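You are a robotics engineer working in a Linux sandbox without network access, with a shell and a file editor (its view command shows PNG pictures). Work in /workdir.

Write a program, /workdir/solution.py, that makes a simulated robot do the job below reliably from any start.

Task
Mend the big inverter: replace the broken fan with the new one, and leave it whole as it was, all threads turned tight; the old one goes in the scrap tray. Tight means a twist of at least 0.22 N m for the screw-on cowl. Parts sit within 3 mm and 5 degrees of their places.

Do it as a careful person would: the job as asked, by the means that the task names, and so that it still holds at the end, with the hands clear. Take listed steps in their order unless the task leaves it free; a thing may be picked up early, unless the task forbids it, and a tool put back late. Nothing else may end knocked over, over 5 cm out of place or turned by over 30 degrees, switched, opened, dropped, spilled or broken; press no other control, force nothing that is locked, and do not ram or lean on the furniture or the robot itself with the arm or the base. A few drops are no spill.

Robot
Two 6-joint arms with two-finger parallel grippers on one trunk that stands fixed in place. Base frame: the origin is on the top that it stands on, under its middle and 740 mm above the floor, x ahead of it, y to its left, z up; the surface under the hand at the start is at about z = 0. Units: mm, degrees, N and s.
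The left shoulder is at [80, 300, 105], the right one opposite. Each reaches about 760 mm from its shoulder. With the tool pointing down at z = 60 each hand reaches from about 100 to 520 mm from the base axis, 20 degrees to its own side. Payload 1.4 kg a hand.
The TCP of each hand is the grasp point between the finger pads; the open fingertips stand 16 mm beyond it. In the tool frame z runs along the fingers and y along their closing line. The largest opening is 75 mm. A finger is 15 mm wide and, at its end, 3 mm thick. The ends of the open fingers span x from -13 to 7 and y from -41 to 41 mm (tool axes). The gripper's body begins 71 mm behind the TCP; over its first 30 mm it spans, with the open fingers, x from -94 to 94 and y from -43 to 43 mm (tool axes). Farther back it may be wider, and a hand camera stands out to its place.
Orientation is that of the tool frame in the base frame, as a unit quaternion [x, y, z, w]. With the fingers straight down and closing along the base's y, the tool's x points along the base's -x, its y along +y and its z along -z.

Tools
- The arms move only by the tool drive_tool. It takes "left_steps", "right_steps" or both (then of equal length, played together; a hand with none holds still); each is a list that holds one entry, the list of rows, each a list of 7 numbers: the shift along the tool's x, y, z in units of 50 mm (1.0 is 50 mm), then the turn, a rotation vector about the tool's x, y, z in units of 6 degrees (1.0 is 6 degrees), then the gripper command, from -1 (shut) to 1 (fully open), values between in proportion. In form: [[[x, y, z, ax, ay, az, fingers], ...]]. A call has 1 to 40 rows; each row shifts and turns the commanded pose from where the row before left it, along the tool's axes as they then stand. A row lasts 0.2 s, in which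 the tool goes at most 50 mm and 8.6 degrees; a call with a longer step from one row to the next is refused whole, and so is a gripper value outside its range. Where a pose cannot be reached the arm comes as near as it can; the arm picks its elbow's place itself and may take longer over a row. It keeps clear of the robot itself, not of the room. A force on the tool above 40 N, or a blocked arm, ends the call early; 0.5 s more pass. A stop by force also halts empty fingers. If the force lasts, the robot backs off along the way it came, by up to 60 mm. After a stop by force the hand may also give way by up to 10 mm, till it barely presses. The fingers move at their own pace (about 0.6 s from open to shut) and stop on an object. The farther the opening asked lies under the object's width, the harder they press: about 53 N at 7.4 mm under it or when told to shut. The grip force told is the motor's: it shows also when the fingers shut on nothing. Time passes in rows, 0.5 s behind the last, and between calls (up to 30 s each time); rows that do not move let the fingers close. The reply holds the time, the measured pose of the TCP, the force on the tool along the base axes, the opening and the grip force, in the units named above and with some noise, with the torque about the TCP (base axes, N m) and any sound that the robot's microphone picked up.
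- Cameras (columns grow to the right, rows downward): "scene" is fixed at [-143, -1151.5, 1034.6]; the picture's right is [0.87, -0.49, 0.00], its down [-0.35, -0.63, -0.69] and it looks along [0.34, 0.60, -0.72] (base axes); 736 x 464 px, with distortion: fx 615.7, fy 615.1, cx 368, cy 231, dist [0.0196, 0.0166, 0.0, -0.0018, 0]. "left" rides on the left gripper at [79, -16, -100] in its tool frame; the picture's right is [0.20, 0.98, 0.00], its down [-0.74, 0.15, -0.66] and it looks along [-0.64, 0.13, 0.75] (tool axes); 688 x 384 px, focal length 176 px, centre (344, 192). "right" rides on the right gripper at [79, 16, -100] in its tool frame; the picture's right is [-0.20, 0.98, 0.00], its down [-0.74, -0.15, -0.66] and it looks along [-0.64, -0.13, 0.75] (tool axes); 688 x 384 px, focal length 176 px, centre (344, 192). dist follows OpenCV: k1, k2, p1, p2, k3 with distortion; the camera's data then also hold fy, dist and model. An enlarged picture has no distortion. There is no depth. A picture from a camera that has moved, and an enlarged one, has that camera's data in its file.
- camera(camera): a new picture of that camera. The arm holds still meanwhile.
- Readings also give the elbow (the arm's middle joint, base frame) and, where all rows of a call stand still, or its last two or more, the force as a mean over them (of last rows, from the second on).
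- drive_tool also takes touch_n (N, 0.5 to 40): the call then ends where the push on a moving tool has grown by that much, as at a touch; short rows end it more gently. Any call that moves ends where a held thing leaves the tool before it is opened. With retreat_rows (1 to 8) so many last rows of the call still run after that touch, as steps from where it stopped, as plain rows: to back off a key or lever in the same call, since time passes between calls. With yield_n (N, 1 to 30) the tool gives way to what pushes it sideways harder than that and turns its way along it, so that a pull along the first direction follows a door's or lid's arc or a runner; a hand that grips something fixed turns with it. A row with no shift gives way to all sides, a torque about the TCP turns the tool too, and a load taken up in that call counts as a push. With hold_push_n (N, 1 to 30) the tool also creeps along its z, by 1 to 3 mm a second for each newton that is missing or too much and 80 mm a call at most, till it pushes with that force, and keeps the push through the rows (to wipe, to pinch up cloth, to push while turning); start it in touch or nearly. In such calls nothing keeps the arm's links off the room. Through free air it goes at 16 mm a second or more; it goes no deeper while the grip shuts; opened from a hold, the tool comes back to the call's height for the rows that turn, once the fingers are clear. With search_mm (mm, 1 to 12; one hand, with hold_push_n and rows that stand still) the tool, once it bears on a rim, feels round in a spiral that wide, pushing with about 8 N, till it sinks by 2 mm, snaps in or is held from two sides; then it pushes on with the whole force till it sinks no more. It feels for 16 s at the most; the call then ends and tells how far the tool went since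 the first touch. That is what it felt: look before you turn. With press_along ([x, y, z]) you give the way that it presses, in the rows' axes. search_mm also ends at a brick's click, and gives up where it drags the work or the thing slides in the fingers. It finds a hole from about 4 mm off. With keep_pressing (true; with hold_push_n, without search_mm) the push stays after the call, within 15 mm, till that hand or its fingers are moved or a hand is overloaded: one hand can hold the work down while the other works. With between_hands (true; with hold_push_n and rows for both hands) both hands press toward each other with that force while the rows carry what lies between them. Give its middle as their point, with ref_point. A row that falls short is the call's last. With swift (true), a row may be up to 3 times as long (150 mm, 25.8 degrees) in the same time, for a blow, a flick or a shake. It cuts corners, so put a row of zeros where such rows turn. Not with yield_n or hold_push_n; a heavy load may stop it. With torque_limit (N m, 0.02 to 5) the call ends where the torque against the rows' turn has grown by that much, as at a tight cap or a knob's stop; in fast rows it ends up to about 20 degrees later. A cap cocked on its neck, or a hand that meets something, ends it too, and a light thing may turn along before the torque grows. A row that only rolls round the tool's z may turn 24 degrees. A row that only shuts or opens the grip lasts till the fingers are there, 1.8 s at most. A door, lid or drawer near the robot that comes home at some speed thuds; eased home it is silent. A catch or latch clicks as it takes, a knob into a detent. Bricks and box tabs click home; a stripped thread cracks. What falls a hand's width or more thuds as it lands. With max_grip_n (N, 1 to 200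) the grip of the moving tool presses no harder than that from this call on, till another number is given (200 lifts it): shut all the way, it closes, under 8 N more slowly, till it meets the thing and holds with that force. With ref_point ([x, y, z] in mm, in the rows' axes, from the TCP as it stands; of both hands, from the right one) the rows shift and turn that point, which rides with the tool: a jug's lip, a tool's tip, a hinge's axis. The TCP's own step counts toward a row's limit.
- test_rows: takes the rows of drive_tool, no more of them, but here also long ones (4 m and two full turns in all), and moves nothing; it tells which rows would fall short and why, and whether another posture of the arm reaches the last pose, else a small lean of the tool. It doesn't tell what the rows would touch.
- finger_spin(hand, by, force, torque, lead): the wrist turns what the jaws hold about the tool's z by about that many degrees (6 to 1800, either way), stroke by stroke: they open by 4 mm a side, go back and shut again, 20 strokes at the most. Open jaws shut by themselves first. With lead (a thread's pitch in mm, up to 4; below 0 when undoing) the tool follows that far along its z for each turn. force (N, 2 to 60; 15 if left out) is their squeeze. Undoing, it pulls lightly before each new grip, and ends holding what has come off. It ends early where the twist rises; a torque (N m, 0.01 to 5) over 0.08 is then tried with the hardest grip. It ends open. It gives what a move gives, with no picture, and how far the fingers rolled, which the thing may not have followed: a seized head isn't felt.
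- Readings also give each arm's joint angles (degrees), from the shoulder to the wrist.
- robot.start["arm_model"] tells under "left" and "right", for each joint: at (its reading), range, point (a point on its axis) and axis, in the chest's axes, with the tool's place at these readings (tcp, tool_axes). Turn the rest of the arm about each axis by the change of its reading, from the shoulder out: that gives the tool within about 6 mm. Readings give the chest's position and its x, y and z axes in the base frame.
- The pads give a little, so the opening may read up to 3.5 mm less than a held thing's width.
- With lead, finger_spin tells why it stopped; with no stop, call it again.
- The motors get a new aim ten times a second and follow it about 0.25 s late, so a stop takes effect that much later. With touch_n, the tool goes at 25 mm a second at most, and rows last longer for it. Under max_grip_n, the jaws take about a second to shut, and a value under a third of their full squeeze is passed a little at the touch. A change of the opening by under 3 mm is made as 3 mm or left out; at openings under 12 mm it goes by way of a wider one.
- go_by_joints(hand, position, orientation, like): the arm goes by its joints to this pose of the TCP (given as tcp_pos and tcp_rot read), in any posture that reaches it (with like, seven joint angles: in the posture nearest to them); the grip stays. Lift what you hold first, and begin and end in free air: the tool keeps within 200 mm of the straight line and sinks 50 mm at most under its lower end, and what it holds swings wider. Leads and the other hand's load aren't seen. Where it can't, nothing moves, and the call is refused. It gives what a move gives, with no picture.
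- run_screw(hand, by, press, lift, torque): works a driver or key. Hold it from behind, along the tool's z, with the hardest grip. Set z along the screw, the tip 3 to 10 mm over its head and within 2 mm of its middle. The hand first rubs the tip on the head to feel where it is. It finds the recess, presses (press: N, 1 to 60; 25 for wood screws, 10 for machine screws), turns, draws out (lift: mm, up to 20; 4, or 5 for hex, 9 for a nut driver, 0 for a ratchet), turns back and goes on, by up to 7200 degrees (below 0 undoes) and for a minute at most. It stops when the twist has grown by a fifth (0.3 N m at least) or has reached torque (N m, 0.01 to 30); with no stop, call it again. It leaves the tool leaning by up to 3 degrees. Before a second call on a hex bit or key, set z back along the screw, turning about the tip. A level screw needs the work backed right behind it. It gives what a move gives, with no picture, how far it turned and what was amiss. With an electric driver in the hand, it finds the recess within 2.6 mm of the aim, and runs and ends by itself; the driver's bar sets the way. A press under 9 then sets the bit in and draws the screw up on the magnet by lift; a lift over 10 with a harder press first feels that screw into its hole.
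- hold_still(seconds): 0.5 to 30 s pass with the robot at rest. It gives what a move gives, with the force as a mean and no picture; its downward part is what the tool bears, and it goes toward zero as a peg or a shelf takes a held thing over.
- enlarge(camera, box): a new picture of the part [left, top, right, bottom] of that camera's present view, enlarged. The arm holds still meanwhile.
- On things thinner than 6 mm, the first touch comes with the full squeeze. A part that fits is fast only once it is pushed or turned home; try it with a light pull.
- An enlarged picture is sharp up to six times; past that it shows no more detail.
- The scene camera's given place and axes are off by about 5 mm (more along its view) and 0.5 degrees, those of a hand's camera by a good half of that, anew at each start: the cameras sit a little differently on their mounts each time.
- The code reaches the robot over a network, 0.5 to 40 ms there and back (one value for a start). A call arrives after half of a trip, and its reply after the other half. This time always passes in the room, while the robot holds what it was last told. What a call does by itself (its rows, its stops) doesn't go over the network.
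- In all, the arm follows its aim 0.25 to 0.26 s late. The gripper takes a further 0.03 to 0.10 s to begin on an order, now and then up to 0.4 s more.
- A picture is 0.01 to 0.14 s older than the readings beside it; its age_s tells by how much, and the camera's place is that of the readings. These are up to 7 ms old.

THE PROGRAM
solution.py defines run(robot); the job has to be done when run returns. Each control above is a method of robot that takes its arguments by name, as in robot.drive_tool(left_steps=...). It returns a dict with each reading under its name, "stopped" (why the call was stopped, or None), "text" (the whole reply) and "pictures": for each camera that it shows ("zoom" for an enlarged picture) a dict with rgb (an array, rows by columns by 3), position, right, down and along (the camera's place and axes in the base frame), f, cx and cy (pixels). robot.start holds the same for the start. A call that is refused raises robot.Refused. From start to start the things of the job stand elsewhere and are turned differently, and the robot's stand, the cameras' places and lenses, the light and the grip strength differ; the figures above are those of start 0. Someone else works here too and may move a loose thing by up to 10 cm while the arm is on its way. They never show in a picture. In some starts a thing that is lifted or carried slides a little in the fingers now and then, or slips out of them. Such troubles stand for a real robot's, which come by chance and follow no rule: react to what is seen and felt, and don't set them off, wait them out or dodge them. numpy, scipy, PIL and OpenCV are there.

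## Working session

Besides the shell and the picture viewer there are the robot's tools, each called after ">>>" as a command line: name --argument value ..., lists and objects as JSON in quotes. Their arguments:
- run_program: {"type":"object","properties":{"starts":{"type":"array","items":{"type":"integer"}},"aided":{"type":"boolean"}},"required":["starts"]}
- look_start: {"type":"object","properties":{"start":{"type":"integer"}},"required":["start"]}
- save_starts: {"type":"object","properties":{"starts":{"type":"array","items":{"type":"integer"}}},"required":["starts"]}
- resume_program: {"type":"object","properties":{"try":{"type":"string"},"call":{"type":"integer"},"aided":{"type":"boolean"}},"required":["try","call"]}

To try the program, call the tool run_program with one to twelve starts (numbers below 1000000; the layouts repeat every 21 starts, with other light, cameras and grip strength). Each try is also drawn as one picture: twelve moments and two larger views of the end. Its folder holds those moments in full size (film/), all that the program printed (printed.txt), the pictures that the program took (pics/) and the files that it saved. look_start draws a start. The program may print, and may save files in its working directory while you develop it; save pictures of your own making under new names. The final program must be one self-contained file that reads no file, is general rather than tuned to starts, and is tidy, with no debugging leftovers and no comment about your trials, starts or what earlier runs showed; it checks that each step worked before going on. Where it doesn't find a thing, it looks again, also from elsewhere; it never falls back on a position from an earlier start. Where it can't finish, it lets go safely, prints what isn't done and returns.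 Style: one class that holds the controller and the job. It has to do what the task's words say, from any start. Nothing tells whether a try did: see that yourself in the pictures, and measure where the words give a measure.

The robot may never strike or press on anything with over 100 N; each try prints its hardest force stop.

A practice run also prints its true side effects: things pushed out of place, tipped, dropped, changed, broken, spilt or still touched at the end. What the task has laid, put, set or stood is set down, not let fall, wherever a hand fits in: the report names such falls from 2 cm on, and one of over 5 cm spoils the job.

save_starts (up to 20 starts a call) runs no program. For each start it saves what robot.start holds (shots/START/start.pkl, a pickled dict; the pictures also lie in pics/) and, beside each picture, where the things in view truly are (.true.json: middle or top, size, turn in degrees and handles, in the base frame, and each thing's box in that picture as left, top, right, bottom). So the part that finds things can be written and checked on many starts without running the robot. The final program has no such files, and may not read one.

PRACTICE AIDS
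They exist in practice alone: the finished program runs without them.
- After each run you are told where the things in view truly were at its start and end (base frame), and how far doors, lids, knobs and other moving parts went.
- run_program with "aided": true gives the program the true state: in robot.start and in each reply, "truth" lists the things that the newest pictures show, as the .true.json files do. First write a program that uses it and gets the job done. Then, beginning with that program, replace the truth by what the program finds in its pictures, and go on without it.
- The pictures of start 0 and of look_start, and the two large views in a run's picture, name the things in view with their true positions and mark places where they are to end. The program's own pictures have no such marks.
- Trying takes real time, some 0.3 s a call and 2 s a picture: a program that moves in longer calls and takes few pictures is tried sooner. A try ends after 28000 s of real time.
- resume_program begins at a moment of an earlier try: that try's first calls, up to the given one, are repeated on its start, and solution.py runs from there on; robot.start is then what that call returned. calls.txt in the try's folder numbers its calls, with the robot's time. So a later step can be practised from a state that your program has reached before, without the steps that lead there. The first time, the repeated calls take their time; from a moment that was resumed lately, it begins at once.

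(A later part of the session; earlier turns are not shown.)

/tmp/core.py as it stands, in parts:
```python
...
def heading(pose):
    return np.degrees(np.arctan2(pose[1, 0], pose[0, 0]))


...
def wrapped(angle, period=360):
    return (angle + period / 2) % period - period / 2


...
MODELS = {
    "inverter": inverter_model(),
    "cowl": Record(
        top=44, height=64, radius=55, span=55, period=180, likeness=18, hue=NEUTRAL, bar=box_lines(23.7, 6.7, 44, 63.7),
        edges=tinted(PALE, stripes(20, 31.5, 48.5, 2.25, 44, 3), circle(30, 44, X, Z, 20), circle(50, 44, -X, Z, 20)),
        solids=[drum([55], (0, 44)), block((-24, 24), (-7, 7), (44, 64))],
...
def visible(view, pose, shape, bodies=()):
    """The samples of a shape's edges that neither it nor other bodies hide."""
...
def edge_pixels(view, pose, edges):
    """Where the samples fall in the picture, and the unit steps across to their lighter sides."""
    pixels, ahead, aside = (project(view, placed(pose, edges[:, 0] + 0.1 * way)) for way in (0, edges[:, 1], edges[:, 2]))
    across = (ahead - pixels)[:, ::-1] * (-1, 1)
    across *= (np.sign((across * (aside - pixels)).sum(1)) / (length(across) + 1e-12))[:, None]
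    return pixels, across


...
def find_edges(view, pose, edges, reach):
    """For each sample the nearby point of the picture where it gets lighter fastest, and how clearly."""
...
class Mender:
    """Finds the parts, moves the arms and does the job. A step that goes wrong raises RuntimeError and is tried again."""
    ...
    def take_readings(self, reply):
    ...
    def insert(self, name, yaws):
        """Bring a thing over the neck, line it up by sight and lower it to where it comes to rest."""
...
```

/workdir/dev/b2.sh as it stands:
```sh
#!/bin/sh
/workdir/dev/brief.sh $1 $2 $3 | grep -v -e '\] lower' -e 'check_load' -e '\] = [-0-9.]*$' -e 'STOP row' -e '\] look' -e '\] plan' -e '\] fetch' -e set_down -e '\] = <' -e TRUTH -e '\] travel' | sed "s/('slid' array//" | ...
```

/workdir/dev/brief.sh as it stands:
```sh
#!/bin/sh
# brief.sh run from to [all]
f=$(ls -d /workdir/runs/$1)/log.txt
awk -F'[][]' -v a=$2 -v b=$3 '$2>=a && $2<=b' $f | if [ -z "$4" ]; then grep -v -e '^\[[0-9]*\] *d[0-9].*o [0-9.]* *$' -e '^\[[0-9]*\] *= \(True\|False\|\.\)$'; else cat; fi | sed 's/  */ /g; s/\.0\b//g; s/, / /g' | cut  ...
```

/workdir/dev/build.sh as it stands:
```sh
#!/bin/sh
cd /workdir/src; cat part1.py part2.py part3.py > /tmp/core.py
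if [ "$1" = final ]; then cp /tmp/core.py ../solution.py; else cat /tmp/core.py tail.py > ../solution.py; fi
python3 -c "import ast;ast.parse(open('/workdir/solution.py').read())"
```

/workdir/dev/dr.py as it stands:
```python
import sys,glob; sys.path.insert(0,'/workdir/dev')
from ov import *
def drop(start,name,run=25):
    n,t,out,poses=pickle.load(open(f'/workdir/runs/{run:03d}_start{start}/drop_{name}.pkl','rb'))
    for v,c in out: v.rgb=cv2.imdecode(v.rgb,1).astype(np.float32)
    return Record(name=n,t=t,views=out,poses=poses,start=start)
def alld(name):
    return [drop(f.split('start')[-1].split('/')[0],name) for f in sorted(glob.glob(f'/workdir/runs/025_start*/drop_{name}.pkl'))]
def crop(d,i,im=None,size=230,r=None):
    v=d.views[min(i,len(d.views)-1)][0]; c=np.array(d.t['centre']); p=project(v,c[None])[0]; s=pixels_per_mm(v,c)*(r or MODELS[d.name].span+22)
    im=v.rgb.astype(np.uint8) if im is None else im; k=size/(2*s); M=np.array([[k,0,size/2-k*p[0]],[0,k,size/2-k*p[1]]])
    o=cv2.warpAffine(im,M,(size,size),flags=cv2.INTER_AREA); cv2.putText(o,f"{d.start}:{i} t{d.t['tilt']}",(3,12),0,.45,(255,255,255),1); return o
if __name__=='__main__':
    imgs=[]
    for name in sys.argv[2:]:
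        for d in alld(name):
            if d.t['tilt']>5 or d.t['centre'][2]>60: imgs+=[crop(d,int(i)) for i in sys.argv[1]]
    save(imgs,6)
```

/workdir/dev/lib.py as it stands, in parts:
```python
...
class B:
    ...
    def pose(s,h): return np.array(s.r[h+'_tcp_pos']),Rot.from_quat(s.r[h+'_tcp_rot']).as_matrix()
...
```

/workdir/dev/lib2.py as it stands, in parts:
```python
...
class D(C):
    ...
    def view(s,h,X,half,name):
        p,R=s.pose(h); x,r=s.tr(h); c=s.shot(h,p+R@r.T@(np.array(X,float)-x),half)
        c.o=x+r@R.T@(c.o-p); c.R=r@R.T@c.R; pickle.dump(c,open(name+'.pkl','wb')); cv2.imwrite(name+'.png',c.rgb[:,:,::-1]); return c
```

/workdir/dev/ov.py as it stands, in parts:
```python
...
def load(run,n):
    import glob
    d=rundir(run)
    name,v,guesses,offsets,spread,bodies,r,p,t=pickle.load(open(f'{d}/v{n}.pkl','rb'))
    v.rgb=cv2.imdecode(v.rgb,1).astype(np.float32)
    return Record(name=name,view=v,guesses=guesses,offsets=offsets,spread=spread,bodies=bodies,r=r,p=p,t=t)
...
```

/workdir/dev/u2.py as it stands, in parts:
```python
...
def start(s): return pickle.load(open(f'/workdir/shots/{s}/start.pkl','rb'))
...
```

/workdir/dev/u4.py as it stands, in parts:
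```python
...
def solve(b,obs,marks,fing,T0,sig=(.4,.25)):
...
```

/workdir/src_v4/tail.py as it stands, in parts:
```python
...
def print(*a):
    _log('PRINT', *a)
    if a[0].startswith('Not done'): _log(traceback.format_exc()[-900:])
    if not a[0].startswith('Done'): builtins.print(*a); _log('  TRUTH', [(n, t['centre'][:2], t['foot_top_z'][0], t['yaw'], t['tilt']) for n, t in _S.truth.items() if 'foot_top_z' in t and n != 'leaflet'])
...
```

>>> run_program --starts '[74]' --aided true

```text
start 74: the program ran to its end; ended at 787 s after 639 calls; force stops 0; side effects: none; picture: runs/031_start74/film.png
truly, at the start (base frame, mm): big inverter middle [402.0, 321.0, 49.0], turned -89.0 degrees; new fan middle [190.0, 200.0, 21.0], turned 48.0 degrees; screw-on cowl middle [403.0, 276.0, 118.0], turned -89.0 degrees; mend scrap top [414.0, -150.0, 4.0], turned -72.0 degrees; scrap tray middle [414.0, -150.0, 15.0], turned -72.0 degrees
truly, at the end (base frame, mm): big inverter middle [402.0, 321.0, 49.0], turned -89.0 degrees; dust filter middle [405.0, 276.0, 102.0], turned -89.0 degrees; new fan middle [403.0, 276.0, 76.0], turned 91.0 degrees; screw-on cowl middle [403.0, 276.0, 118.0], turned -89.0 degrees; broken fan middle [413.0, -149.0, 25.0], turned -163.0 degrees; mend scrap top [414.0, -150.0, 4.0], turned -72.0 degrees; scrap tray middle [414.0, -150.0, 15.0], turned -72.0 degrees; leaflet middle [650.0, 179.0, 203.0], turned -89.0 degrees
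Setback: the new fan slipped out of the hand.
```

```bash
cd /workdir; python3 - <<'E'
import json,glob,re
calls=[l.split() for l in open('runs/030_start74/calls.txt')]
print(calls[250:253])
fs=sorted(glob.glob('runs/030_start74/pics/*.json'))
print(len(fs), fs[:3])
print(json.load(open(fs[50])))
for f in fs[45:]:
    j=json.load(open(f)); print(f.split('/')[-1][:-5], [round(x) for x in j['position']], [round(x,1) for x in j['along']], end=' | ')
E
echo; awk '$4!="drive_tool" && $2>380 {printf "%s:%s:%s ", $1,$2,substr($4,1,4)}' runs/030_start74/calls.txt
```

```text
[['251', '292.6', 's', 'drive_tool'], ['252', '293.4', 's', 'drive_tool'], ['253', '293.4', 's', 'enlarge']]
156 ['runs/030_start74/pics/000_left.json', 'runs/030_start74/pics/000_right.json', 'runs/030_start74/pics/000_scene.json']
{'position': [151.7, -200.7, 286.5], 'right': [-0.4785, 0.877, 0.0447], 'down': [0.5503, 0.2599, 0.7935], 'along': [0.6842, 0.4044, -0.6069], 'f': 662.1, 'cx': 513.4, 'cy': 338.8, 'age_s': 0.09}
087_scene [-149, -423, 740] [0.5, 0.6, -0.6] | 088_zoom [-149, -423, 740] [0.5, 0.6, -0.6] | 089_zoom [-149, -423, 740] [0.5, 0.6, -0.6] | 090_zoom [-149, -423, 740] [0.5, 0.6, -0.6] | 095_right [152, -201, 286] [0.7, 0.4, -0.6] | 096_zoom [152, -201, 286] [0.7, 0.4, -0.6] | 097_scene [-149, -423, 740] [0.5, 0.6, -0.6] | 098_zoom [-149, -423, 740] [0.5, 0.6, -0.6] | 104_zoom [296, 253, 249] [0.9, 0.2, -0.5] | 120_zoom [319, 347, 220] [0.7, -0.5, -0.5] | 131_zoom [320, 352, 222] [0.6, -0.6, -0.5] | 143_zoom [319, 348, 220] [0.7, -0.5, -0.5] | 153_zoom [320, 351, 222] [0.7, -0.6, -0.5] | 162_zoom [320, 348, 224] [0.6, -0.6, -0.5] | 175_zoom [319, 349, 223] [0.7, -0.5, -0.5] | 185_zoom [318, 351, 224] [0.6, -0.6, -0.5] | 197_zoom [317, 345, 226] [0.7, -0.5, -0.5] | 203_zoom [335, 193, 262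] [0.6, 0.7, -0.5] | 210_zoom [278, 117, 202] [0.8, -0.3, -0.5] | 229_zoom [279, 114, 175] [0.8, -0.3, -0.5] | 238_zoom [307, 264, 240] [0.8, 0.1, -0.6] | 239_zoom [307, 264, 240] [0.8, 0.1, -0.6] | 244_zoom [311, 252, 243] [0.7, 0.2, -0.7] | 256_zoom [312, 254, 247] [0.8, 0.2, -0.6] | 260_zoom [159, 309, 195] [0.6, 0.5, -0.6] | 278_zoom [161, 308, 166] [0.6, 0.5, -0.6] | 284_zoom [309, 262, 232] [0.8, 0.1, -0.6] | 285_zoom [309, 262, 232] [0.8, 0.1, -0.6] | 294_zoom [284, 255, 180] [0.9, 0.2, -0.4] | 306_zoom [287, 254, 196] [0.9, 0.2, -0.3] | 312_zoom [333, -27, 142] [0.7, -0.6, -0.4] | 313_zoom [333, -27, 142] [0.7, -0.6, -0.4] | 314_left [334, -27, 142] [0.7, -0.6, -0.4] | 315_zoom [334, -27, 142] [0.7, -0.6, -0.4] | 316_zoom [334, -27, 142] [0.7, -0.6, -0.4] | 324_zoom [312, 470, 167] [0.7, 0.6, -0.4] | 343_zoom [316, 472, 141] [0.7, 0.6, -0.4] | 349_zoom [341, 483, 163] [0.6, 0.5, -0.6] | 360_zoom [344, 487, 176] [0.6, 0.5, -0.6] | 366_left [358, 381, 261] [0.8, 0.4, -0.6] | 372_zoom [360, 374, 274] [0.7, 0.4, -0.5] | 378_zoom [425, 326, 272] [0.2, 0.8, -0.5] | 381_zoom [306, 429, 194] [0.6, 0.6, -0.6] | 385_zoom [386, 400, 192] [-0.1, 0.8, -0.6] | 386_scene [-149, -423, 740] [0.5, 0.6, -0.6] | 390_zoom [283, 256, 283] [0.8, 0.1, -0.6] | 393_zoom [321, 182, 277] [0.5, 0.7, -0.6] | 397_zoom [251, 318, 282] [0.7, 0.3, -0.6] | 400_zoom [313, 260, 278] [0.3, 0.8, -0.6] | 403_left [130, 282, 280] [0.8, 0.2, -0.6] | 408_zoom [265, 344, 283] [0.7, 0.4, -0.6] | 411_zoom [334, 297, 280] [0.1, 0.8, -0.6] | 416_zoom [399, -49, 132] [0.8, -0.6, -0.1] | 421_zoom [386, -131, 161] [1.0, 0.1, -0.3] | 422_scene [-149, -423, 740] [0.5, 0.6, -0.6] | 427_zoom [114, 46, 194] [0.4, -0.7, -0.6] | 431_zoom [323, 362, 275] [0.7, 0.4, -0.6] | 436_zoom [390, 316, 275] [0.2, 0.8, -0.6] | 441_left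 [128, 333, 283] [0.5, 0.6, -0.6] | 445_zoom [388, 317, 266] [0.8, 0.3, -0.5] | 450_zoom [444, 258, 270] [0.4, 0.8, -0.5] | 455_zoom [403, 150, 193] [0.8, -0.1, -0.6] | 458_zoom [424, 68, 189] [0.6, 0.5, -0.6] | 459_scene [-149, -423, 740] [0.5, 0.6, -0.6] | 463_zoom [182, 12, 196] [0.5, -0.6, -0.6] | 466_zoom [145, -64, 194] [0.8, -0.0, -0.6] | 470_zoom [400, 96, 180] [0.8, -0.3, -0.5] | 475_zoom [410, 10, 183] [0.7, 0.4, -0.6] | 479_left [101, 249, 281] [0.7, -0.4, -0.6] | 485_zoom [428, 458, 179] [0.7, 0.5, -0.5] | 493_zoom [505, 419, 183] [0.1, 0.8, -0.5] | 497_zoom [382, 258, 265] [0.9, 0.1, -0.5] | 502_zoom [428, 187, 270] [0.5, 0.7, -0.5] | 503_scene [-149, -423, 740] [0.5, 0.6, -0.6] | 505_zoom [317, 384, 279] [0.6, 0.5, -0.6] | 508_zoom [382, 346, 277] [0.1, 0.8, -0.6] | 515_zoom [404, 488, 185] [0.6, 0.6, -0.5] | 520_zoom [480, 458, 183] [-0.0, 0.8, -0.6] | 525_left [102, 363, 281] [0.0, 0.8, -0.6] | 530_zoom [427, 432, 184] [0.7, 0.5, -0.5] | 534_zoom [498, 390, 187] [0.1, 0.8, -0.6] | 538_zoom [251, 395, 282] [0.6, 0.5, -0.6] | 542_zoom [367, 372, 277] [-0.0, 0.8, -0.6] | 549_zoom [362, 394, 177] [0.0, 0.7, -0.8] | 550_left [362, 394, 177] [0.0, 0.7, -0.8] | 553_zoom [294, 408, 194] [0.6, 0.5, -0.6] | 557_zoom [372, 378, 191] [-0.1, 0.8, -0.6] | 561_zoom [266, 488, 196] [0.8, -0.1, -0.6] | 564_zoom [324, 384, 193] [0.3, 0.7, -0.6] | 567_zoom [270, 450, 194] [0.8, 0.2, -0.6] | 580_zoom [367, 393, 175] [-0.0, 0.7, -0.8] | 581_left [367, 393, 175] [-0.0, 0.7, -0.8] | 586_zoom [292, 408, 194] [0.6, 0.5, -0.6] | 589_zoom [372, 376, 191] [-0.1, 0.8, -0.6] | 592_zoom [266, 488, 196] [0.8, -0.1, -0.6] | 595_zoom [324, 383, 193] [0.3, 0.7, -0.6] | 598_zoom [269, 448, 195] [0.8, 0.2, -0.6] | 614_zoom [367, 394, 177] [-0.0, 0.7, -0.7] | 615_left [367, 393, 177] [-0.0, 0.7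, -0.7] | 619_zoom [291, 409, 194] [0.6, 0.5, -0.6] | 622_zoom [373, 376, 193] [-0.1, 0.8, -0.6] | 625_zoom [268, 489, 196] [0.8, -0.1, -0.6] | 629_zoom [326, 383, 193] [0.3, 0.7, -0.6] | 632_zoom [270, 448, 195] [0.8, 0.2, -0.6] | 647_zoom [366, 391, 177] [-0.0, 0.7, -0.7] | 648_left [366, 391, 177] [-0.0, 0.7, -0.7] | 652_zoom [290, 408, 194] [0.6, 0.5, -0.6] | 656_zoom [374, 376, 193] [-0.1, 0.8, -0.6] | 659_zoom [267, 488, 196] [0.8, -0.1, -0.6] | 662_zoom [325, 383, 193] [0.3, 0.7, -0.6] | 665_zoom [270, 449, 195] [0.8, 0.2, -0.6] | 
337:382.7:enla 342:394.0:enla 345:405.0:enla 348:414.9:enla 349:421.6:came 353:428.1:enla 356:438.4:enla 359:448.5:enla 362:458.4:enla 365:469.5:came 369:472.9:enla 372:482.7:enla 376:498.3:enla 381:509.2:enla 382:515.1:came 387:521.6:enla 391:537.8:enla 395:548.3:enla 400:559.6:came 404:565.2:enla 408:575.3:enla 413:589.8:enla 416:599.2:enla 417:605.5:came 421:611.3:enla 424:621.1:enla 428:633.8:enla 432:644.4:enla 436:656.9:came 442:666.7:enla 449:679.7:enla 453:692.4:enla 458:703.1:enla 459:709.1:came 461:711.6:enla 464:720.5:enla 471:733.5:enla 476:744.3:enla 480:759.4:came 485:768.8:enla 489:779.7:enla 493:791.2:enla 496:800.9:enla 498:808.1:test 503:813.0:enla 504:819.4:came 507:822.9:enla 511:833.5:enla 514:843.3:enla 517:853.9:enla 520:863.6:enla 522:870.5:test 528:877.4:test 533:881.1:enla 534:886.8:came 538:890.9:enla 541:900.0:enla 544:910.6:enla 547:920.9:enla 550:930.5:enla 552:939.1:test 558:946.1:test 565:951.4:enla 566:958.8:came 570:963.0:enla 573:974.8:enla 576:986.4:enla 579:997.4:enla 582:1008.0:enla 584:1016.9:test 590:1023.8:test 597:1029.1:enla 598:1035.7:came 602:1039.9:enla 605:1050.5:enla 608:1060.6:enla 611:1071.7:enla 614:1081.4:enla 616:1089.7:test 
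```

```bash
cd /workdir; cat dev/mont.py | head -20; P=runs/030_start74/pics; python3 dev/mont.py 3 520 $P/306_zoom.png $P/312_zoom.png $P/313_zoom.png $P/314_left.png $P/316_zoom.png $P/324_zoom.png $P/343_zoom.png $P/349_zoom.png $P/360_zoom.png $P/366_left.png $P/381_zoom.png $P/385_zoom.png
```

```text
import sys,cv2,numpy as np
def mont(files,out,cols=2,w=736):
    L=[]
    for f in files:
        im=cv2.imread(f) if isinstance(f,str) else f
        h=int(round(w*0.627))
        sc=min(w/im.shape[1],h/im.shape[0])
        im=cv2.resize(im,None,fx=sc,fy=sc,interpolation=cv2.INTER_AREA if sc<1 else cv2.INTER_CUBIC)
        c=np.zeros((h,w,3),np.uint8); c[:min(h,im.shape[0]),:min(w,im.shape[1])]=im[:h,:w]
        if isinstance(f,str): cv2.putText(c,'/'.join(f.split('/')[-3:])[-40:],(4,h-5),0,.45,(0,255,0),1)
        L.append(c)
    while len(L)%cols: L.append(np.zeros_like(L[0]))
    cv2.imwrite(out,np.vstack([np.hstack(L[i:i+cols]) for i in range(0,len(L),cols)]))
if __name__=='__main__':
    cols=int(sys.argv[1]); w=int(sys.argv[2])
    mont(sys.argv[3:],'/workdir/pics/a.png',cols,w)
```

View /workdir/pics/a.png

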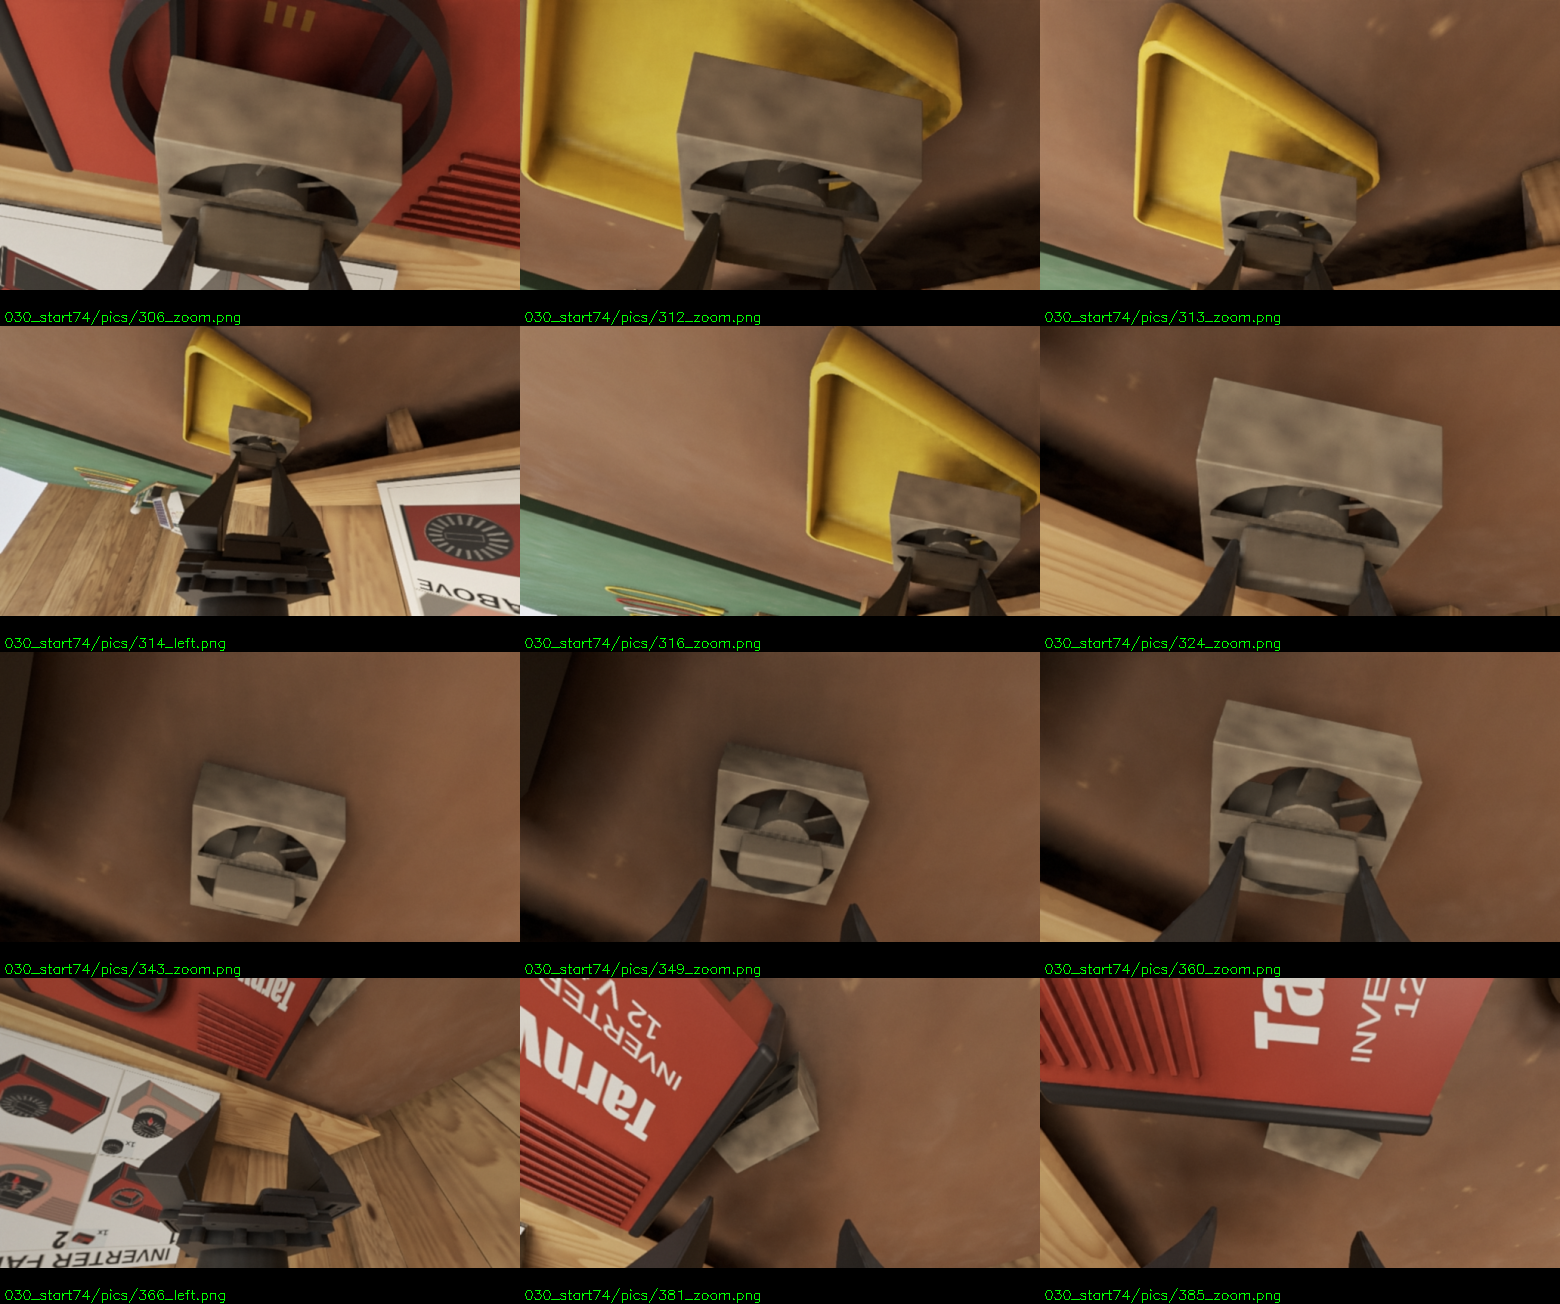

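```bash
cd /workdir; sed -n 275,338p runs/030_start74/calls.txt | awk '{printf "%s:%s:%s ", $1,$2,substr($4,1,4)}'; echo; sed -n 495,530p runs/030_start74/calls.txt | awk '{printf "%s:%s:%s ", $1,$2,substr($4,1,4)}'; python3 - <<'E'
import json
for n in ('324_zoom','343_zoom','349_zoom','360_zoom','366_left'):
    print(n, json.load(open(f'/workdir/runs/030_start74/pics/{n}.json')))
E
```

```text
275:312.1:test 276:312.8:driv 277:318.1:driv 278:319.7:driv 279:320.4:driv 280:320.4:enla 281:320.5:enla 282:321.0:came 283:321.1:enla 284:321.5:enla 285:322.1:test 286:324.7:driv 287:331.0:driv 288:332.1:driv 289:334.3:driv 290:335.2:driv 291:335.2:enla 292:336.3:driv 293:337.3:driv 294:338.4:driv 295:339.4:driv 296:340.3:driv 297:341.2:driv 298:342.2:driv 299:343.1:driv 300:344.0:driv 301:345.0:driv 302:345.9:driv 303:346.9:driv 304:348.1:driv 305:349.3:driv 306:350.6:driv 307:351.6:driv 308:353.7:driv 309:353.7:enla 310:357.8:driv 311:357.9:test 312:359.6:driv 313:360.4:driv 314:361.1:driv 315:361.1:enla 316:362.4:driv 317:363.1:driv 318:364.1:driv 319:365.0:driv 320:366.0:driv 321:366.7:driv 322:368.1:driv 323:369.5:driv 324:371.2:driv 325:371.2:enla 326:371.5:test 327:373.0:driv 328:375.5:driv 329:376.8:driv 330:378.6:driv 331:378.7:came 332:379.5:driv 333:380.4:driv 334:381.2:driv 335:381.9:driv 336:382.7:driv 337:382.7:enla 338:391.7:driv 
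495:800.8:driv 496:800.9:enla 497:808.0:driv 498:808.1:test 499:809.2:driv 500:811.5:driv 501:812.3:driv 502:813.0:driv 503:813.0:enla 504:819.4:came 505:820.7:driv 506:822.9:driv 507:822.9:enla 508:830.4:driv 509:832.7:driv 510:833.5:driv 511:833.5:enla 512:842.5:driv 513:843.2:driv 514:843.3:enla 515:853.2:driv 516:853.9:driv 517:853.9:enla 518:862.8:driv 519:863.6:driv 520:863.6:enla 521:870.5:driv 522:870.5:test 523:873.5:driv 524:874.6:driv 525:875.7:driv 526:876.4:driv 527:877.3:driv 528:877.4:test 529:878.3:driv 530:879.2:driv 324_zoom {'position': [312.0, 469.6, 167.3], 'right': [-0.661, 0.7429, -0.1062], 'down': [0.2095, 0.3185, 0.9245], 'along': [0.7206, 0.5888, -0.3662], 'f': 608.1, 'cx': 352.6, 'cy': 373.5, 'age_s': 0.1}
343_zoom {'position': [315.5, 471.9, 140.7], 'right': [-0.6753, 0.7301, -0.1044], 'down': [0.2196, 0.3341, 0.9166], 'along': [0.704, 0.5961, -0.3859], 'f': 441.4, 'cx': 328.9, 'cy': 461.8, 'age_s': 0.09}
349_zoom {'position': [341.0, 483.2, 163.2], 'right': [-0.6939, 0.72, -0.0059], 'down': [0.4622, 0.4517, 0.7631], 'along': [0.5522, 0.5268, -0.6462], 'f': 469.0, 'cx': 349.3, 'cy': 376.0, 'age_s': 0.099}
360_zoom {'position': [344.4, 486.8, 176.2], 'right': [-0.6988, 0.7153, -0.0066], 'down': [0.4413, 0.4384, 0.783], 'along': [0.5629, 0.5443, -0.622], 'f': 552.5, 'cx': 351.9, 'cy': 327.1, 'age_s': 0.1}
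366_left {'position': [357.5, 380.8, 261.4], 'right': [-0.4384, 0.8986, -0.0214], 'down': [0.4946, 0.261, 0.8291], 'along': [0.7505, 0.3529, -0.5588], 'f': 175.9, 'cx': 344.0, 'cy': 192.0, 'age_s': 0.093}
```

```bash
cd /workdir; cat > solution.py <<'E'
def run(robot):
    print(robot.start["text"][:900])
    open("/workdir/does_not_exist_marker")
E
```

```text
(no output)
```

>>> resume_program --try "030_start74" --call 328 --aided true

```text
start 74: the program crashed; ended at 375 s after 0 calls; force stops 0; side effects: mend fan old was dropped, not set down; picture: runs/032_start74/film.png
truly, at the start (base frame, mm): big inverter middle [402.0, 321.0, 49.0], turned -89.0 degrees; new fan middle [190.0, 200.0, 21.0], turned 48.0 degrees; screw-on cowl middle [403.0, 276.0, 118.0], turned -89.0 degrees; mend scrap top [414.0, -150.0, 4.0], turned -72.0 degrees; scrap tray middle [414.0, -150.0, 15.0], turned -72.0 degrees
truly, at the end (base frame, mm): big inverter middle [402.0, 321.0, 49.0], turned -89.0 degrees; dust filter middle [230.0, 374.0, 17.0], turned -60.0 degrees; new fan middle [190.0, 200.0, 21.0], turned 48.0 degrees; screw-on cowl middle [383.0, 75.0, 32.0], turned -119.0 degrees; broken fan middle [364.0, 482.0, 30.0], turned 166.0 degrees; mend scrap top [414.0, -150.0, 4.0], turned -72.0 degrees; scrap tray middle [414.0, -150.0, 15.0], turned -72.0 degrees; leaflet middle [650.0, 179.0, 203.0], turned -89.0 degrees
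time: 375.5
left_tcp_pos: [449.2, 424.2, 149.3]
left_tcp_rot: [-0.125, 0.988, 0.025, 0.093]
left_force: [0.9, 0.8, -0.1]
left_ft_torque: [0.03, -0.03, 0.01]
left_opening: 0.0
left_grasp_force: 38.8
left_joint angles: [-17.0, 32.7, 0.0, 55.7, 80.6, 91.0, -2.6]
left_elbow: [216.1, 348.1, 327.3]
right_tcp_pos: [227.6, -302.0, 204.2]
right_tcp_rot: [0.003, 0.993, -0.003, 0.12]
right_force: [-0.2, 0.5, 0.3]
right_ft_torque: [0.01, -0.03, 0.01]
right_opening: 74.9
right_grasp_force: 0.0
right_joint angles: [-0.4, -22.1, 0.0, 102.9, 85.4, 90.3, -0.1]
right_elbow: [-19.1, -299.1, 350.0]
left joints allow a turn about the tool's z of: [120.0, -120.0]
chest position: [0.0, 0.0, 105.1]
chest axes: [[1.0, 0.0, 0.0], [0.0, 1.0, 0.0], [0.0, 0.0, 1.0]]
stopped in row 8 (left hand): the held thing left the tool; the commanded pose is now the measured one
Traceback (most recent call last):
  File "solution.py", line 3, in run
    open("/workdir/does_not_exist_marker")
    ~~~~^^^^^^^^^^^^^^^^^^^^^^^^^^^^^^^^^^
FileNotFoundError: [Errno 2] No such file or directory: '/workdir/does_not_exist_marker'
```

```bash
cd /workdir; grep -n "STEP" runs/031_start74/log.txt; ls runs/031_start74/*.pkl | grep state; grep -n "tray" runs/031_start74/log.txt | cut -c1-170 | head -20; cat > src/resume.py <<'E'


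# ---- development: go on from a pickled state at a resumed moment
def run(robot):
    m = Mender(robot) if 'pictures' in robot.start and 'arm_model' in robot.start and False else object.__new__(Mender)
    vars(m).update(pickle.load(open(STATE, 'rb'))); m.robot = robot; _S.me = m
    first = pickle.load(open(FIRST, 'rb'))
    robot.start['pictures'] = {**first['pictures'], **{k: v for k, v in robot.start.get('pictures', {}).items() if k != 'zoom'}}
    m.take_readings(robot.start)
    for arm in m.arms:
        arm.command = arm.reading; arm.fingers = -1.0 if arm.opening < 5 else arm.opening / 37.5 - 1
    SETUP(m)
E
ls shots | tr '\n' ' '
```

```text
1:[0] STEP survey real 0s
88:[54] STEP remove_cowl real 79s
277:[175] STEP remove_filter real 287s
347:[218] STEP scrap_old_fan real 332s
513:[330] STEP fit_new_fan real 477s
691:[448] STEP fit_filter real 636s
764:[494] STEP fit_cowl real 681s
998:[635] STEP <lambda> real 935s
1004:[639] STEP <lambda> real 938s
runs/031_start74/state0.pkl
runs/031_start74/state175.pkl
runs/031_start74/state218.pkl
runs/031_start74/state330.pkl
runs/031_start74/state448.pkl
runs/031_start74/state494.pkl
runs/031_start74/state54.pkl
runs/031_start74/state635.pkl
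runs/031_start74/state639.pkl
47:[33] search tray
48:[34]  check_place None tray [132. 272.   0.] None
49:[35]      v9 tray FAIL <111.0 272.9 0.4 y138.1 l0.0> 0.30 10  truth ([414.0, -150.0], 0.0, -72.0, 0)
51:[35]  check_place None tray [ 76. 124.   0.] None
52:[36]      v10 tray FAIL <83.8 148.3 -3.3 y98.7 l0.2> 0.26 19  truth ([414.0, -150.0], 0.0, -72.0, 0)
54:[36]  check_place None tray [304. -16.   0.] None
55:[37]      v11 tray FAIL <302.1 12.5 0.4 y167.8 l0.1> 0.14 10  truth ([414.0, -150.0], 0.0, -72.0, 0)
59:[40]  check_place left tray [ 416. -104.    0.] None
60:[41]      v12 tray FAIL <406.3 -129.9 0.3 y107.4 l0.0> 0.44 16  truth ([414.0, -150.0], 0.0, -72.0, 0)
62:[41]  check_place left tray [ 212. -800.    0.] None
63:[42]      v13 tray FAIL <240.3 -783.7 -0.4 y95.8 l0.6> 0.22 16  truth ([414.0, -150.0], 0.0, -72.0, 0)
65:[42]  check_place left tray [ 128. -384.    0.] None
66:[43]      v14 tray FAIL <140.2 -358.5 0.1 y25.8 l0.1> 0.05 2  truth ([414.0, -150.0], 0.0, -72.0, 0)
68:[44]  check_place None tray [136. 276.   0.] None
69:[45]      v15 tray FAIL <113.8 276.2 0.1 y138.0 l0.0> 0.33 11  truth ([414.0, -150.0], 0.0, -72.0, 0)
71:[45]  check_place None tray [ 76. 124.   0.] None
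72:[46]      v16 tray FAIL <82.3 150.0 0.4 y98.7 l0.0> 0.25 18  truth ([414.0, -150.0], 0.0, -72.0, 0)
74:[46]  check_place None tray [196. 428.   0.] None
75:[47]      v17 tray FAIL <182.6 408.7 0.1 y175.6 l0.0> 0.23 11  truth ([414.0, -150.0], 0.0, -72.0, 0)
80:[51]  check_place left tray [ 412. -160.    0.] None
0 1 10 11 12 13 14 15 16 17 18 19 2 20 3 4 5 6 7 8 9 
```

>>> save_starts --starts '[74]'

```text
shots/74: start.pkl, pics/000_scene.true.json, pics/000_right.true.json, pics/000_left.true.json
```

```bash
cd /workdir; cat dev/ev.py; cat dev/ov.py; cat dev/tu.py; sed -n 80,87p runs/031_start74/log.txt | cut -c1-170; dev/b2.sh runs/031_start74 218 330 170 | grep -v '^\[[0-9]*\] *d[0-9]' | head -50
```

```text
import sys,glob,os,time; sys.path.insert(0,'/workdir/dev')
os.environ['OMP_NUM_THREADS']='1'; os.environ['OPENBLAS_NUM_THREADS']='1'
from ov import *
from multiprocessing import Pool
cv2.setNumThreads(1)
names=sys.argv[1].split(',')
for k,v in os.environ.items():
    if k.startswith('P_'): setattr(core,k[2:],eval(v))
def job(a):
    run,n=a; s=load(run,n); t=s.t
    if (s.name.replace(' ','') not in names and names!=['all']) or not t: return
    m=MODELS[s.name]; T=t.get('T',np.eye(4)); c=np.array([*t['centre'][:2],t['foot_top_z'][0]])
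    if s.name=='inverter': c=c+upright(0,0,0,t['yaw'])[:3,0]*45
    loose=s.spread[0]>10
    near=length(((T@s.guesses[0])[:3,3]-c))<abs(s.offsets).max()+(25 if loose else 8)
    if not near and n%3: return
    p,ok,share,count=redo(s); p=T@p; d=p[:3,3]-c; yaw=wrapped(heading(p)-t['yaw'],m.period)
    right=length(d)<(35 if loose else 13) and abs(yaw)<(7 if loose else 4) and (loose or abs(lean(p)-t['tilt'])<3)
    kind=('good' if right else 'WRONG') if ok else ('MISS' if near else 'none')
    return s.name+('/hand' if s.spread[1]<1 else ''),kind,f'{run}:{n} {share:.2f}/{count} d{np.round(d).astype(int).tolist()} y{yaw:.0f} l{lean(p):.0f}'.replace(', ',','),share
jobs=[]
for r in sys.argv[2:]:
    for d in sorted(glob.glob(f'/workdir/runs/{int(r.split(".")[0]):03d}_start{r.partition(".")[2] or "*"}')):
        run=f'{int(r.split(".")[0])}.{d.split("start")[-1]}'
        jobs+=[(run,n) for n in range(1,len(glob.glob(d+'/v*.pkl'))+1)]
t0=time.time()
with Pool(2) as P: res=[r for r in P.map(job,jobs,4) if r]
for name in sorted({r[0] for r in res}):
    R=[r for r in res if r[0]==name]; g=[r[3] for r in R if r[1]=='good']; no=[r[3] for r in R if r[1]=='none']
    print(name,'good',len(g),np.percentile(g,[0,10,50]).round(2) if g else '','none',len(no),round(max(no),2) if no else '')
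    for k in ('WRONG','MISS'):
        L=[r[2] for r in R if r[1]==k]
        if L: print('   ',k,len(L),' | '.join(L[:8]))
print(round(time.time()-t0),'s')
import sys, pickle, cv2, numpy as np
sys.path.insert(0,'/tmp')
import core
from core import *
import __main__; __main__.Record=Record
TN={'cowl': 'screw-on cowl', 'filter': 'dust filter', 'old fan': 'broken fan', 'tray': 'scrap tray', 'inverter': 'big inverter'}
def rundir(run):
    import glob
    a,_,b=run.partition(".")
    return glob.glob(f"/workdir/runs/{int(a):03d}_start{b or chr(42)}")[0]
def load(run,n):
    import glob
    d=rundir(run)
    name,v,guesses,offsets,spread,bodies,r,p,t=pickle.load(open(f'{d}/v{n}.pkl','rb'))
    v.rgb=cv2.imdecode(v.rgb,1).astype(np.float32)
    return Record(name=name,view=v,guesses=guesses,offsets=offsets,spread=spread,bodies=bodies,r=r,p=p,t=t)
def draw(view,pose,shape,bodies,img=None,k=1,col=None):
    if img is None: img=cv2.resize(view.rgb.astype(np.uint8),None,fx=k,fy=k,interpolation=cv2.INTER_CUBIC)
    e=visible(view,pose,shape,bodies)
    if len(e)==0: return img
    px,ac=edge_pixels(view,pose,e); f,ac,cl=find_edges(view,pose,e,2)
    good=(abs(((f-px)*ac).sum(1))<1.2)&(cl>0.1)
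    for p,g,a in zip(px,good,ac):
        c=col or ((0,255,0) if g else (255,0,255)); q=((p+.5)*k-.5)
        cv2.circle(img,tuple(np.round(q*16).astype(int).tolist()),20,c,-1,cv2.LINE_AA,4)
    return img
def cov(s,pose): return [(pose,part,-0.8) for part in MODELS[s.name].solids]+list(s.bodies)
def save(imgs,cols=2,path='/workdir/pics/a.png'):
    h=max(i.shape[0] for i in imgs); w=max(i.shape[1] for i in imgs); rows=-(-len(imgs)//cols)
    M=np.zeros((rows*h,cols*w,3),np.uint8)
    for i,im in enumerate(imgs): M[i//cols*h:i//cols*h+im.shape[0],i%cols*w:i%cols*w+im.shape[1]]=im
    cv2.imwrite(path,M[...,::-1])
import os; REDO=os.environ.get('REDO')
_fit=core.fit; LAST=[None]
def f2(*a,**k):
    r=_fit(*a,**k); LAST.append(r); return r
core.fit=f2
def SPREAD(s): return {(5,5,3,0.5,0.5,5):ON_BENCH}.get(tuple(s.spread),s.spread)
def redo(s):
    m=MODELS[s.name]; LAST.clear(); hand=s.spread[1]<1; r=recognise(s.view,m,s.guesses,s.offsets,SPREAD(s),s.bodies,0.5 if hand else 0.6); p,share,count=max(LAST[1::2],key=lambda f:f[1]*f[2]/(f[2]+6))
    return along_bar(s.view,p,m,s.bodies),r is not None,share,count
if __name__=='__main__':
    imgs=[]
    for a in sys.argv[1:]:
        raw=a.endswith('r'); a=a.rstrip('r'); run,n=a.split(':'); s=load(run,n); pose=s.p if s.r is None else s.r; m=MODELS[s.name]
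        if REDO: pose=redo(s)[0]
        im=s.view.rgb.astype(np.uint8).copy()
        if not raw:
            im=draw(s.view,pose,m,s.bodies)
            if m.bar: im=draw(s.view,pose,Record(edges=tinted(PALE,*m.bar)[::2],solids=m.solids),s.bodies,im,col=(255,255,0))
        cv2.putText(im,a+' '+s.name,(5,15),0,.5,(255,255,255),1); imgs.append(im)
    save(imgs)
import sys,os,time; os.environ['OMP_NUM_THREADS']='1'; os.environ['OPENBLAS_NUM_THREADS']='1'; sys.path.insert(0,'/workdir/dev')
from dr import *
cv2.setNumThreads(1)
for k,v in os.environ.items():
    if k.startswith("P_"): setattr(core,k[2:],eval(v))
def job(a):
    nm,start,i,off,as_=a; d=drop(start,nm); name=as_ or d.name; m=MODELS[name]; t0=time.time(); c=np.array(d.t['centre']); v,bod=d.views[min(i,len(d.views)-1)]
    r=recognise_tumbled(v,m,frame(c+off-m.top/2*Z),bod); p,mean,n=core.LAST[-1]; sc=mean*n/(n+20)
    e=placed(p,np.array([[0,0,m.height/2]]))[0]-c; ok=length(e)<14 and abs(lean(p)-d.t['tilt'])<7 and not as_
    full=Record(edges=np.vstack([m.form.edges,m.form.marks]),solids=m.form.solids+m.solids[1:])
    return ok,sc,f"{nm}{'>'+as_ if as_ else ''} {start}:{i} t{d.t['tilt']} l{lean(p):.0f} e{length(e):.0f} s{sc:.2f} n{n:.0f}",crop(d,i,draw(v,p,full,bod)),time.time()-t0
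if __name__=='__main__':
    from multiprocessing import Pool
    rng=np.random.default_rng(0); vs=[int(i) for i in sys.argv[1]]; jobs=[]
    for nm in sys.argv[2:]:
        nm,_,as_=nm.partition('>')
        jobs+=[(nm,d.start,i,rng.uniform(-15,15,3),as_) for d in alld(nm) if (nm,d.start)!=('cowl','43') for i in vs]
    with Pool(2) as Q: res=Q.map(job,jobs,1)
    g=[r[1] for r in res if r[0]]; print('good',len(g),'of',len(res),np.percentile(g,[0,5,20,50]).round(2) if g else '',f'{np.mean([r[4] for r in res]):.1f}s')
    show=sorted([r for r in res if not r[0]],key=lambda r:-r[1])[:18]+sorted([r for r in res if r[0] and r[1]<.45],key=lambda r:r[1])[:12]
    print(' | '.join(('' if r[0] else 'BAD ')+r[2] for r in show)); save([r[3] for r in show] or [res[0][3]],6)
[51]  check_place left tray [ 412. -160.    0.] None
[52]      v18 tray OK <410.4 -156.7 0.6 y107.3 l0.7> 1.00 72  truth ([414.0, -150.0], 0.0, -72.0, 0)
[52]   = True
[52] search new fan
[53]  check_place None new fan [184. 196.   0.] None
[54]      v19 new fan OK <189.5 207.0 -8.1 y47.9 l0.6> 0.90 120  truth ([190.0, 200.0], 0.0, 48.0, 0)
[54]   = True
[54] PRINT Done: find the parts.ls: cannot access '/workdir/runs/runs/031_start74': No such file or directory
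awk: fatal: cannot open file `/log.txt' for reading: No such file or directory
```

```bash
cd /workdir; dev/build.sh; cat > dev/inv.py <<'E'
import sys,glob,os; sys.path.insert(0,'/workdir/dev')
os.environ['OMP_NUM_THREADS']='1'
from ov import *
from collections import defaultdict
m=MODELS['inverter']; G=defaultdict(list)
for r in (24,27,28,29,31):
  for d in sorted(glob.glob(f'/workdir/runs/{r:03d}_start*')):
    run=f'{r}.{d.split("start")[-1]}'
    for l in open(d+'/log.txt'):
        w=l.split()
        if len(w)>3 and w[1][0]=='v' and w[2]=='inverter':
            s=load(run,w[1][1:]); 
            if s.view.focal[0]>200 or abs(wrapped(heading(s.p)-s.t['yaw']))>4: continue
            e=visible(s.view,s.p,m,s.bodies); px,ac=edge_pixels(s.view,s.p,e); f,ac,cl=find_edges(s.view,s.p,e,2)
            good=(abs(((f-px)*ac).sum(1))<1.2)&(cl>0.1); eye=np.linalg.solve(s.p,s.view.pose[:,3])[:3]
            for nm,sel,facing in (('+y',e[:,0,1]>75,eye[1]>75),('-y',e[:,0,1]<-75,eye[1]<-75),('+x',e[:,0,0]>79,eye[0]>80),('-x',e[:,0,0]<-169,eye[0]<-170),('neck',(abs(e[:,0,:2])<55).all(1),True)):
                if sel.sum()>3: G[nm,bool(facing)].append(good[sel].mean())
for k in sorted(G): print(k,len(G[k]),np.percentile(G[k],[0,10,50,90]).round(2))
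E
python3 dev/inv.py
```

```text
('+x', False) 33 [0.8  0.89 1.   1.  ]
('+x', True) 8 [0.93 0.93 1.   1.  ]
('+y', False) 40 [0.   0.   0.86 1.  ]
('-x', False) 39 [0.   0.93 1.   1.  ]
('-y', False) 5 [0.86 0.87 0.9  0.91]
('-y', True) 36 [0.04 0.12 0.79 0.89]
('neck', True) 17 [0.   0.61 0.85 0.97]
```

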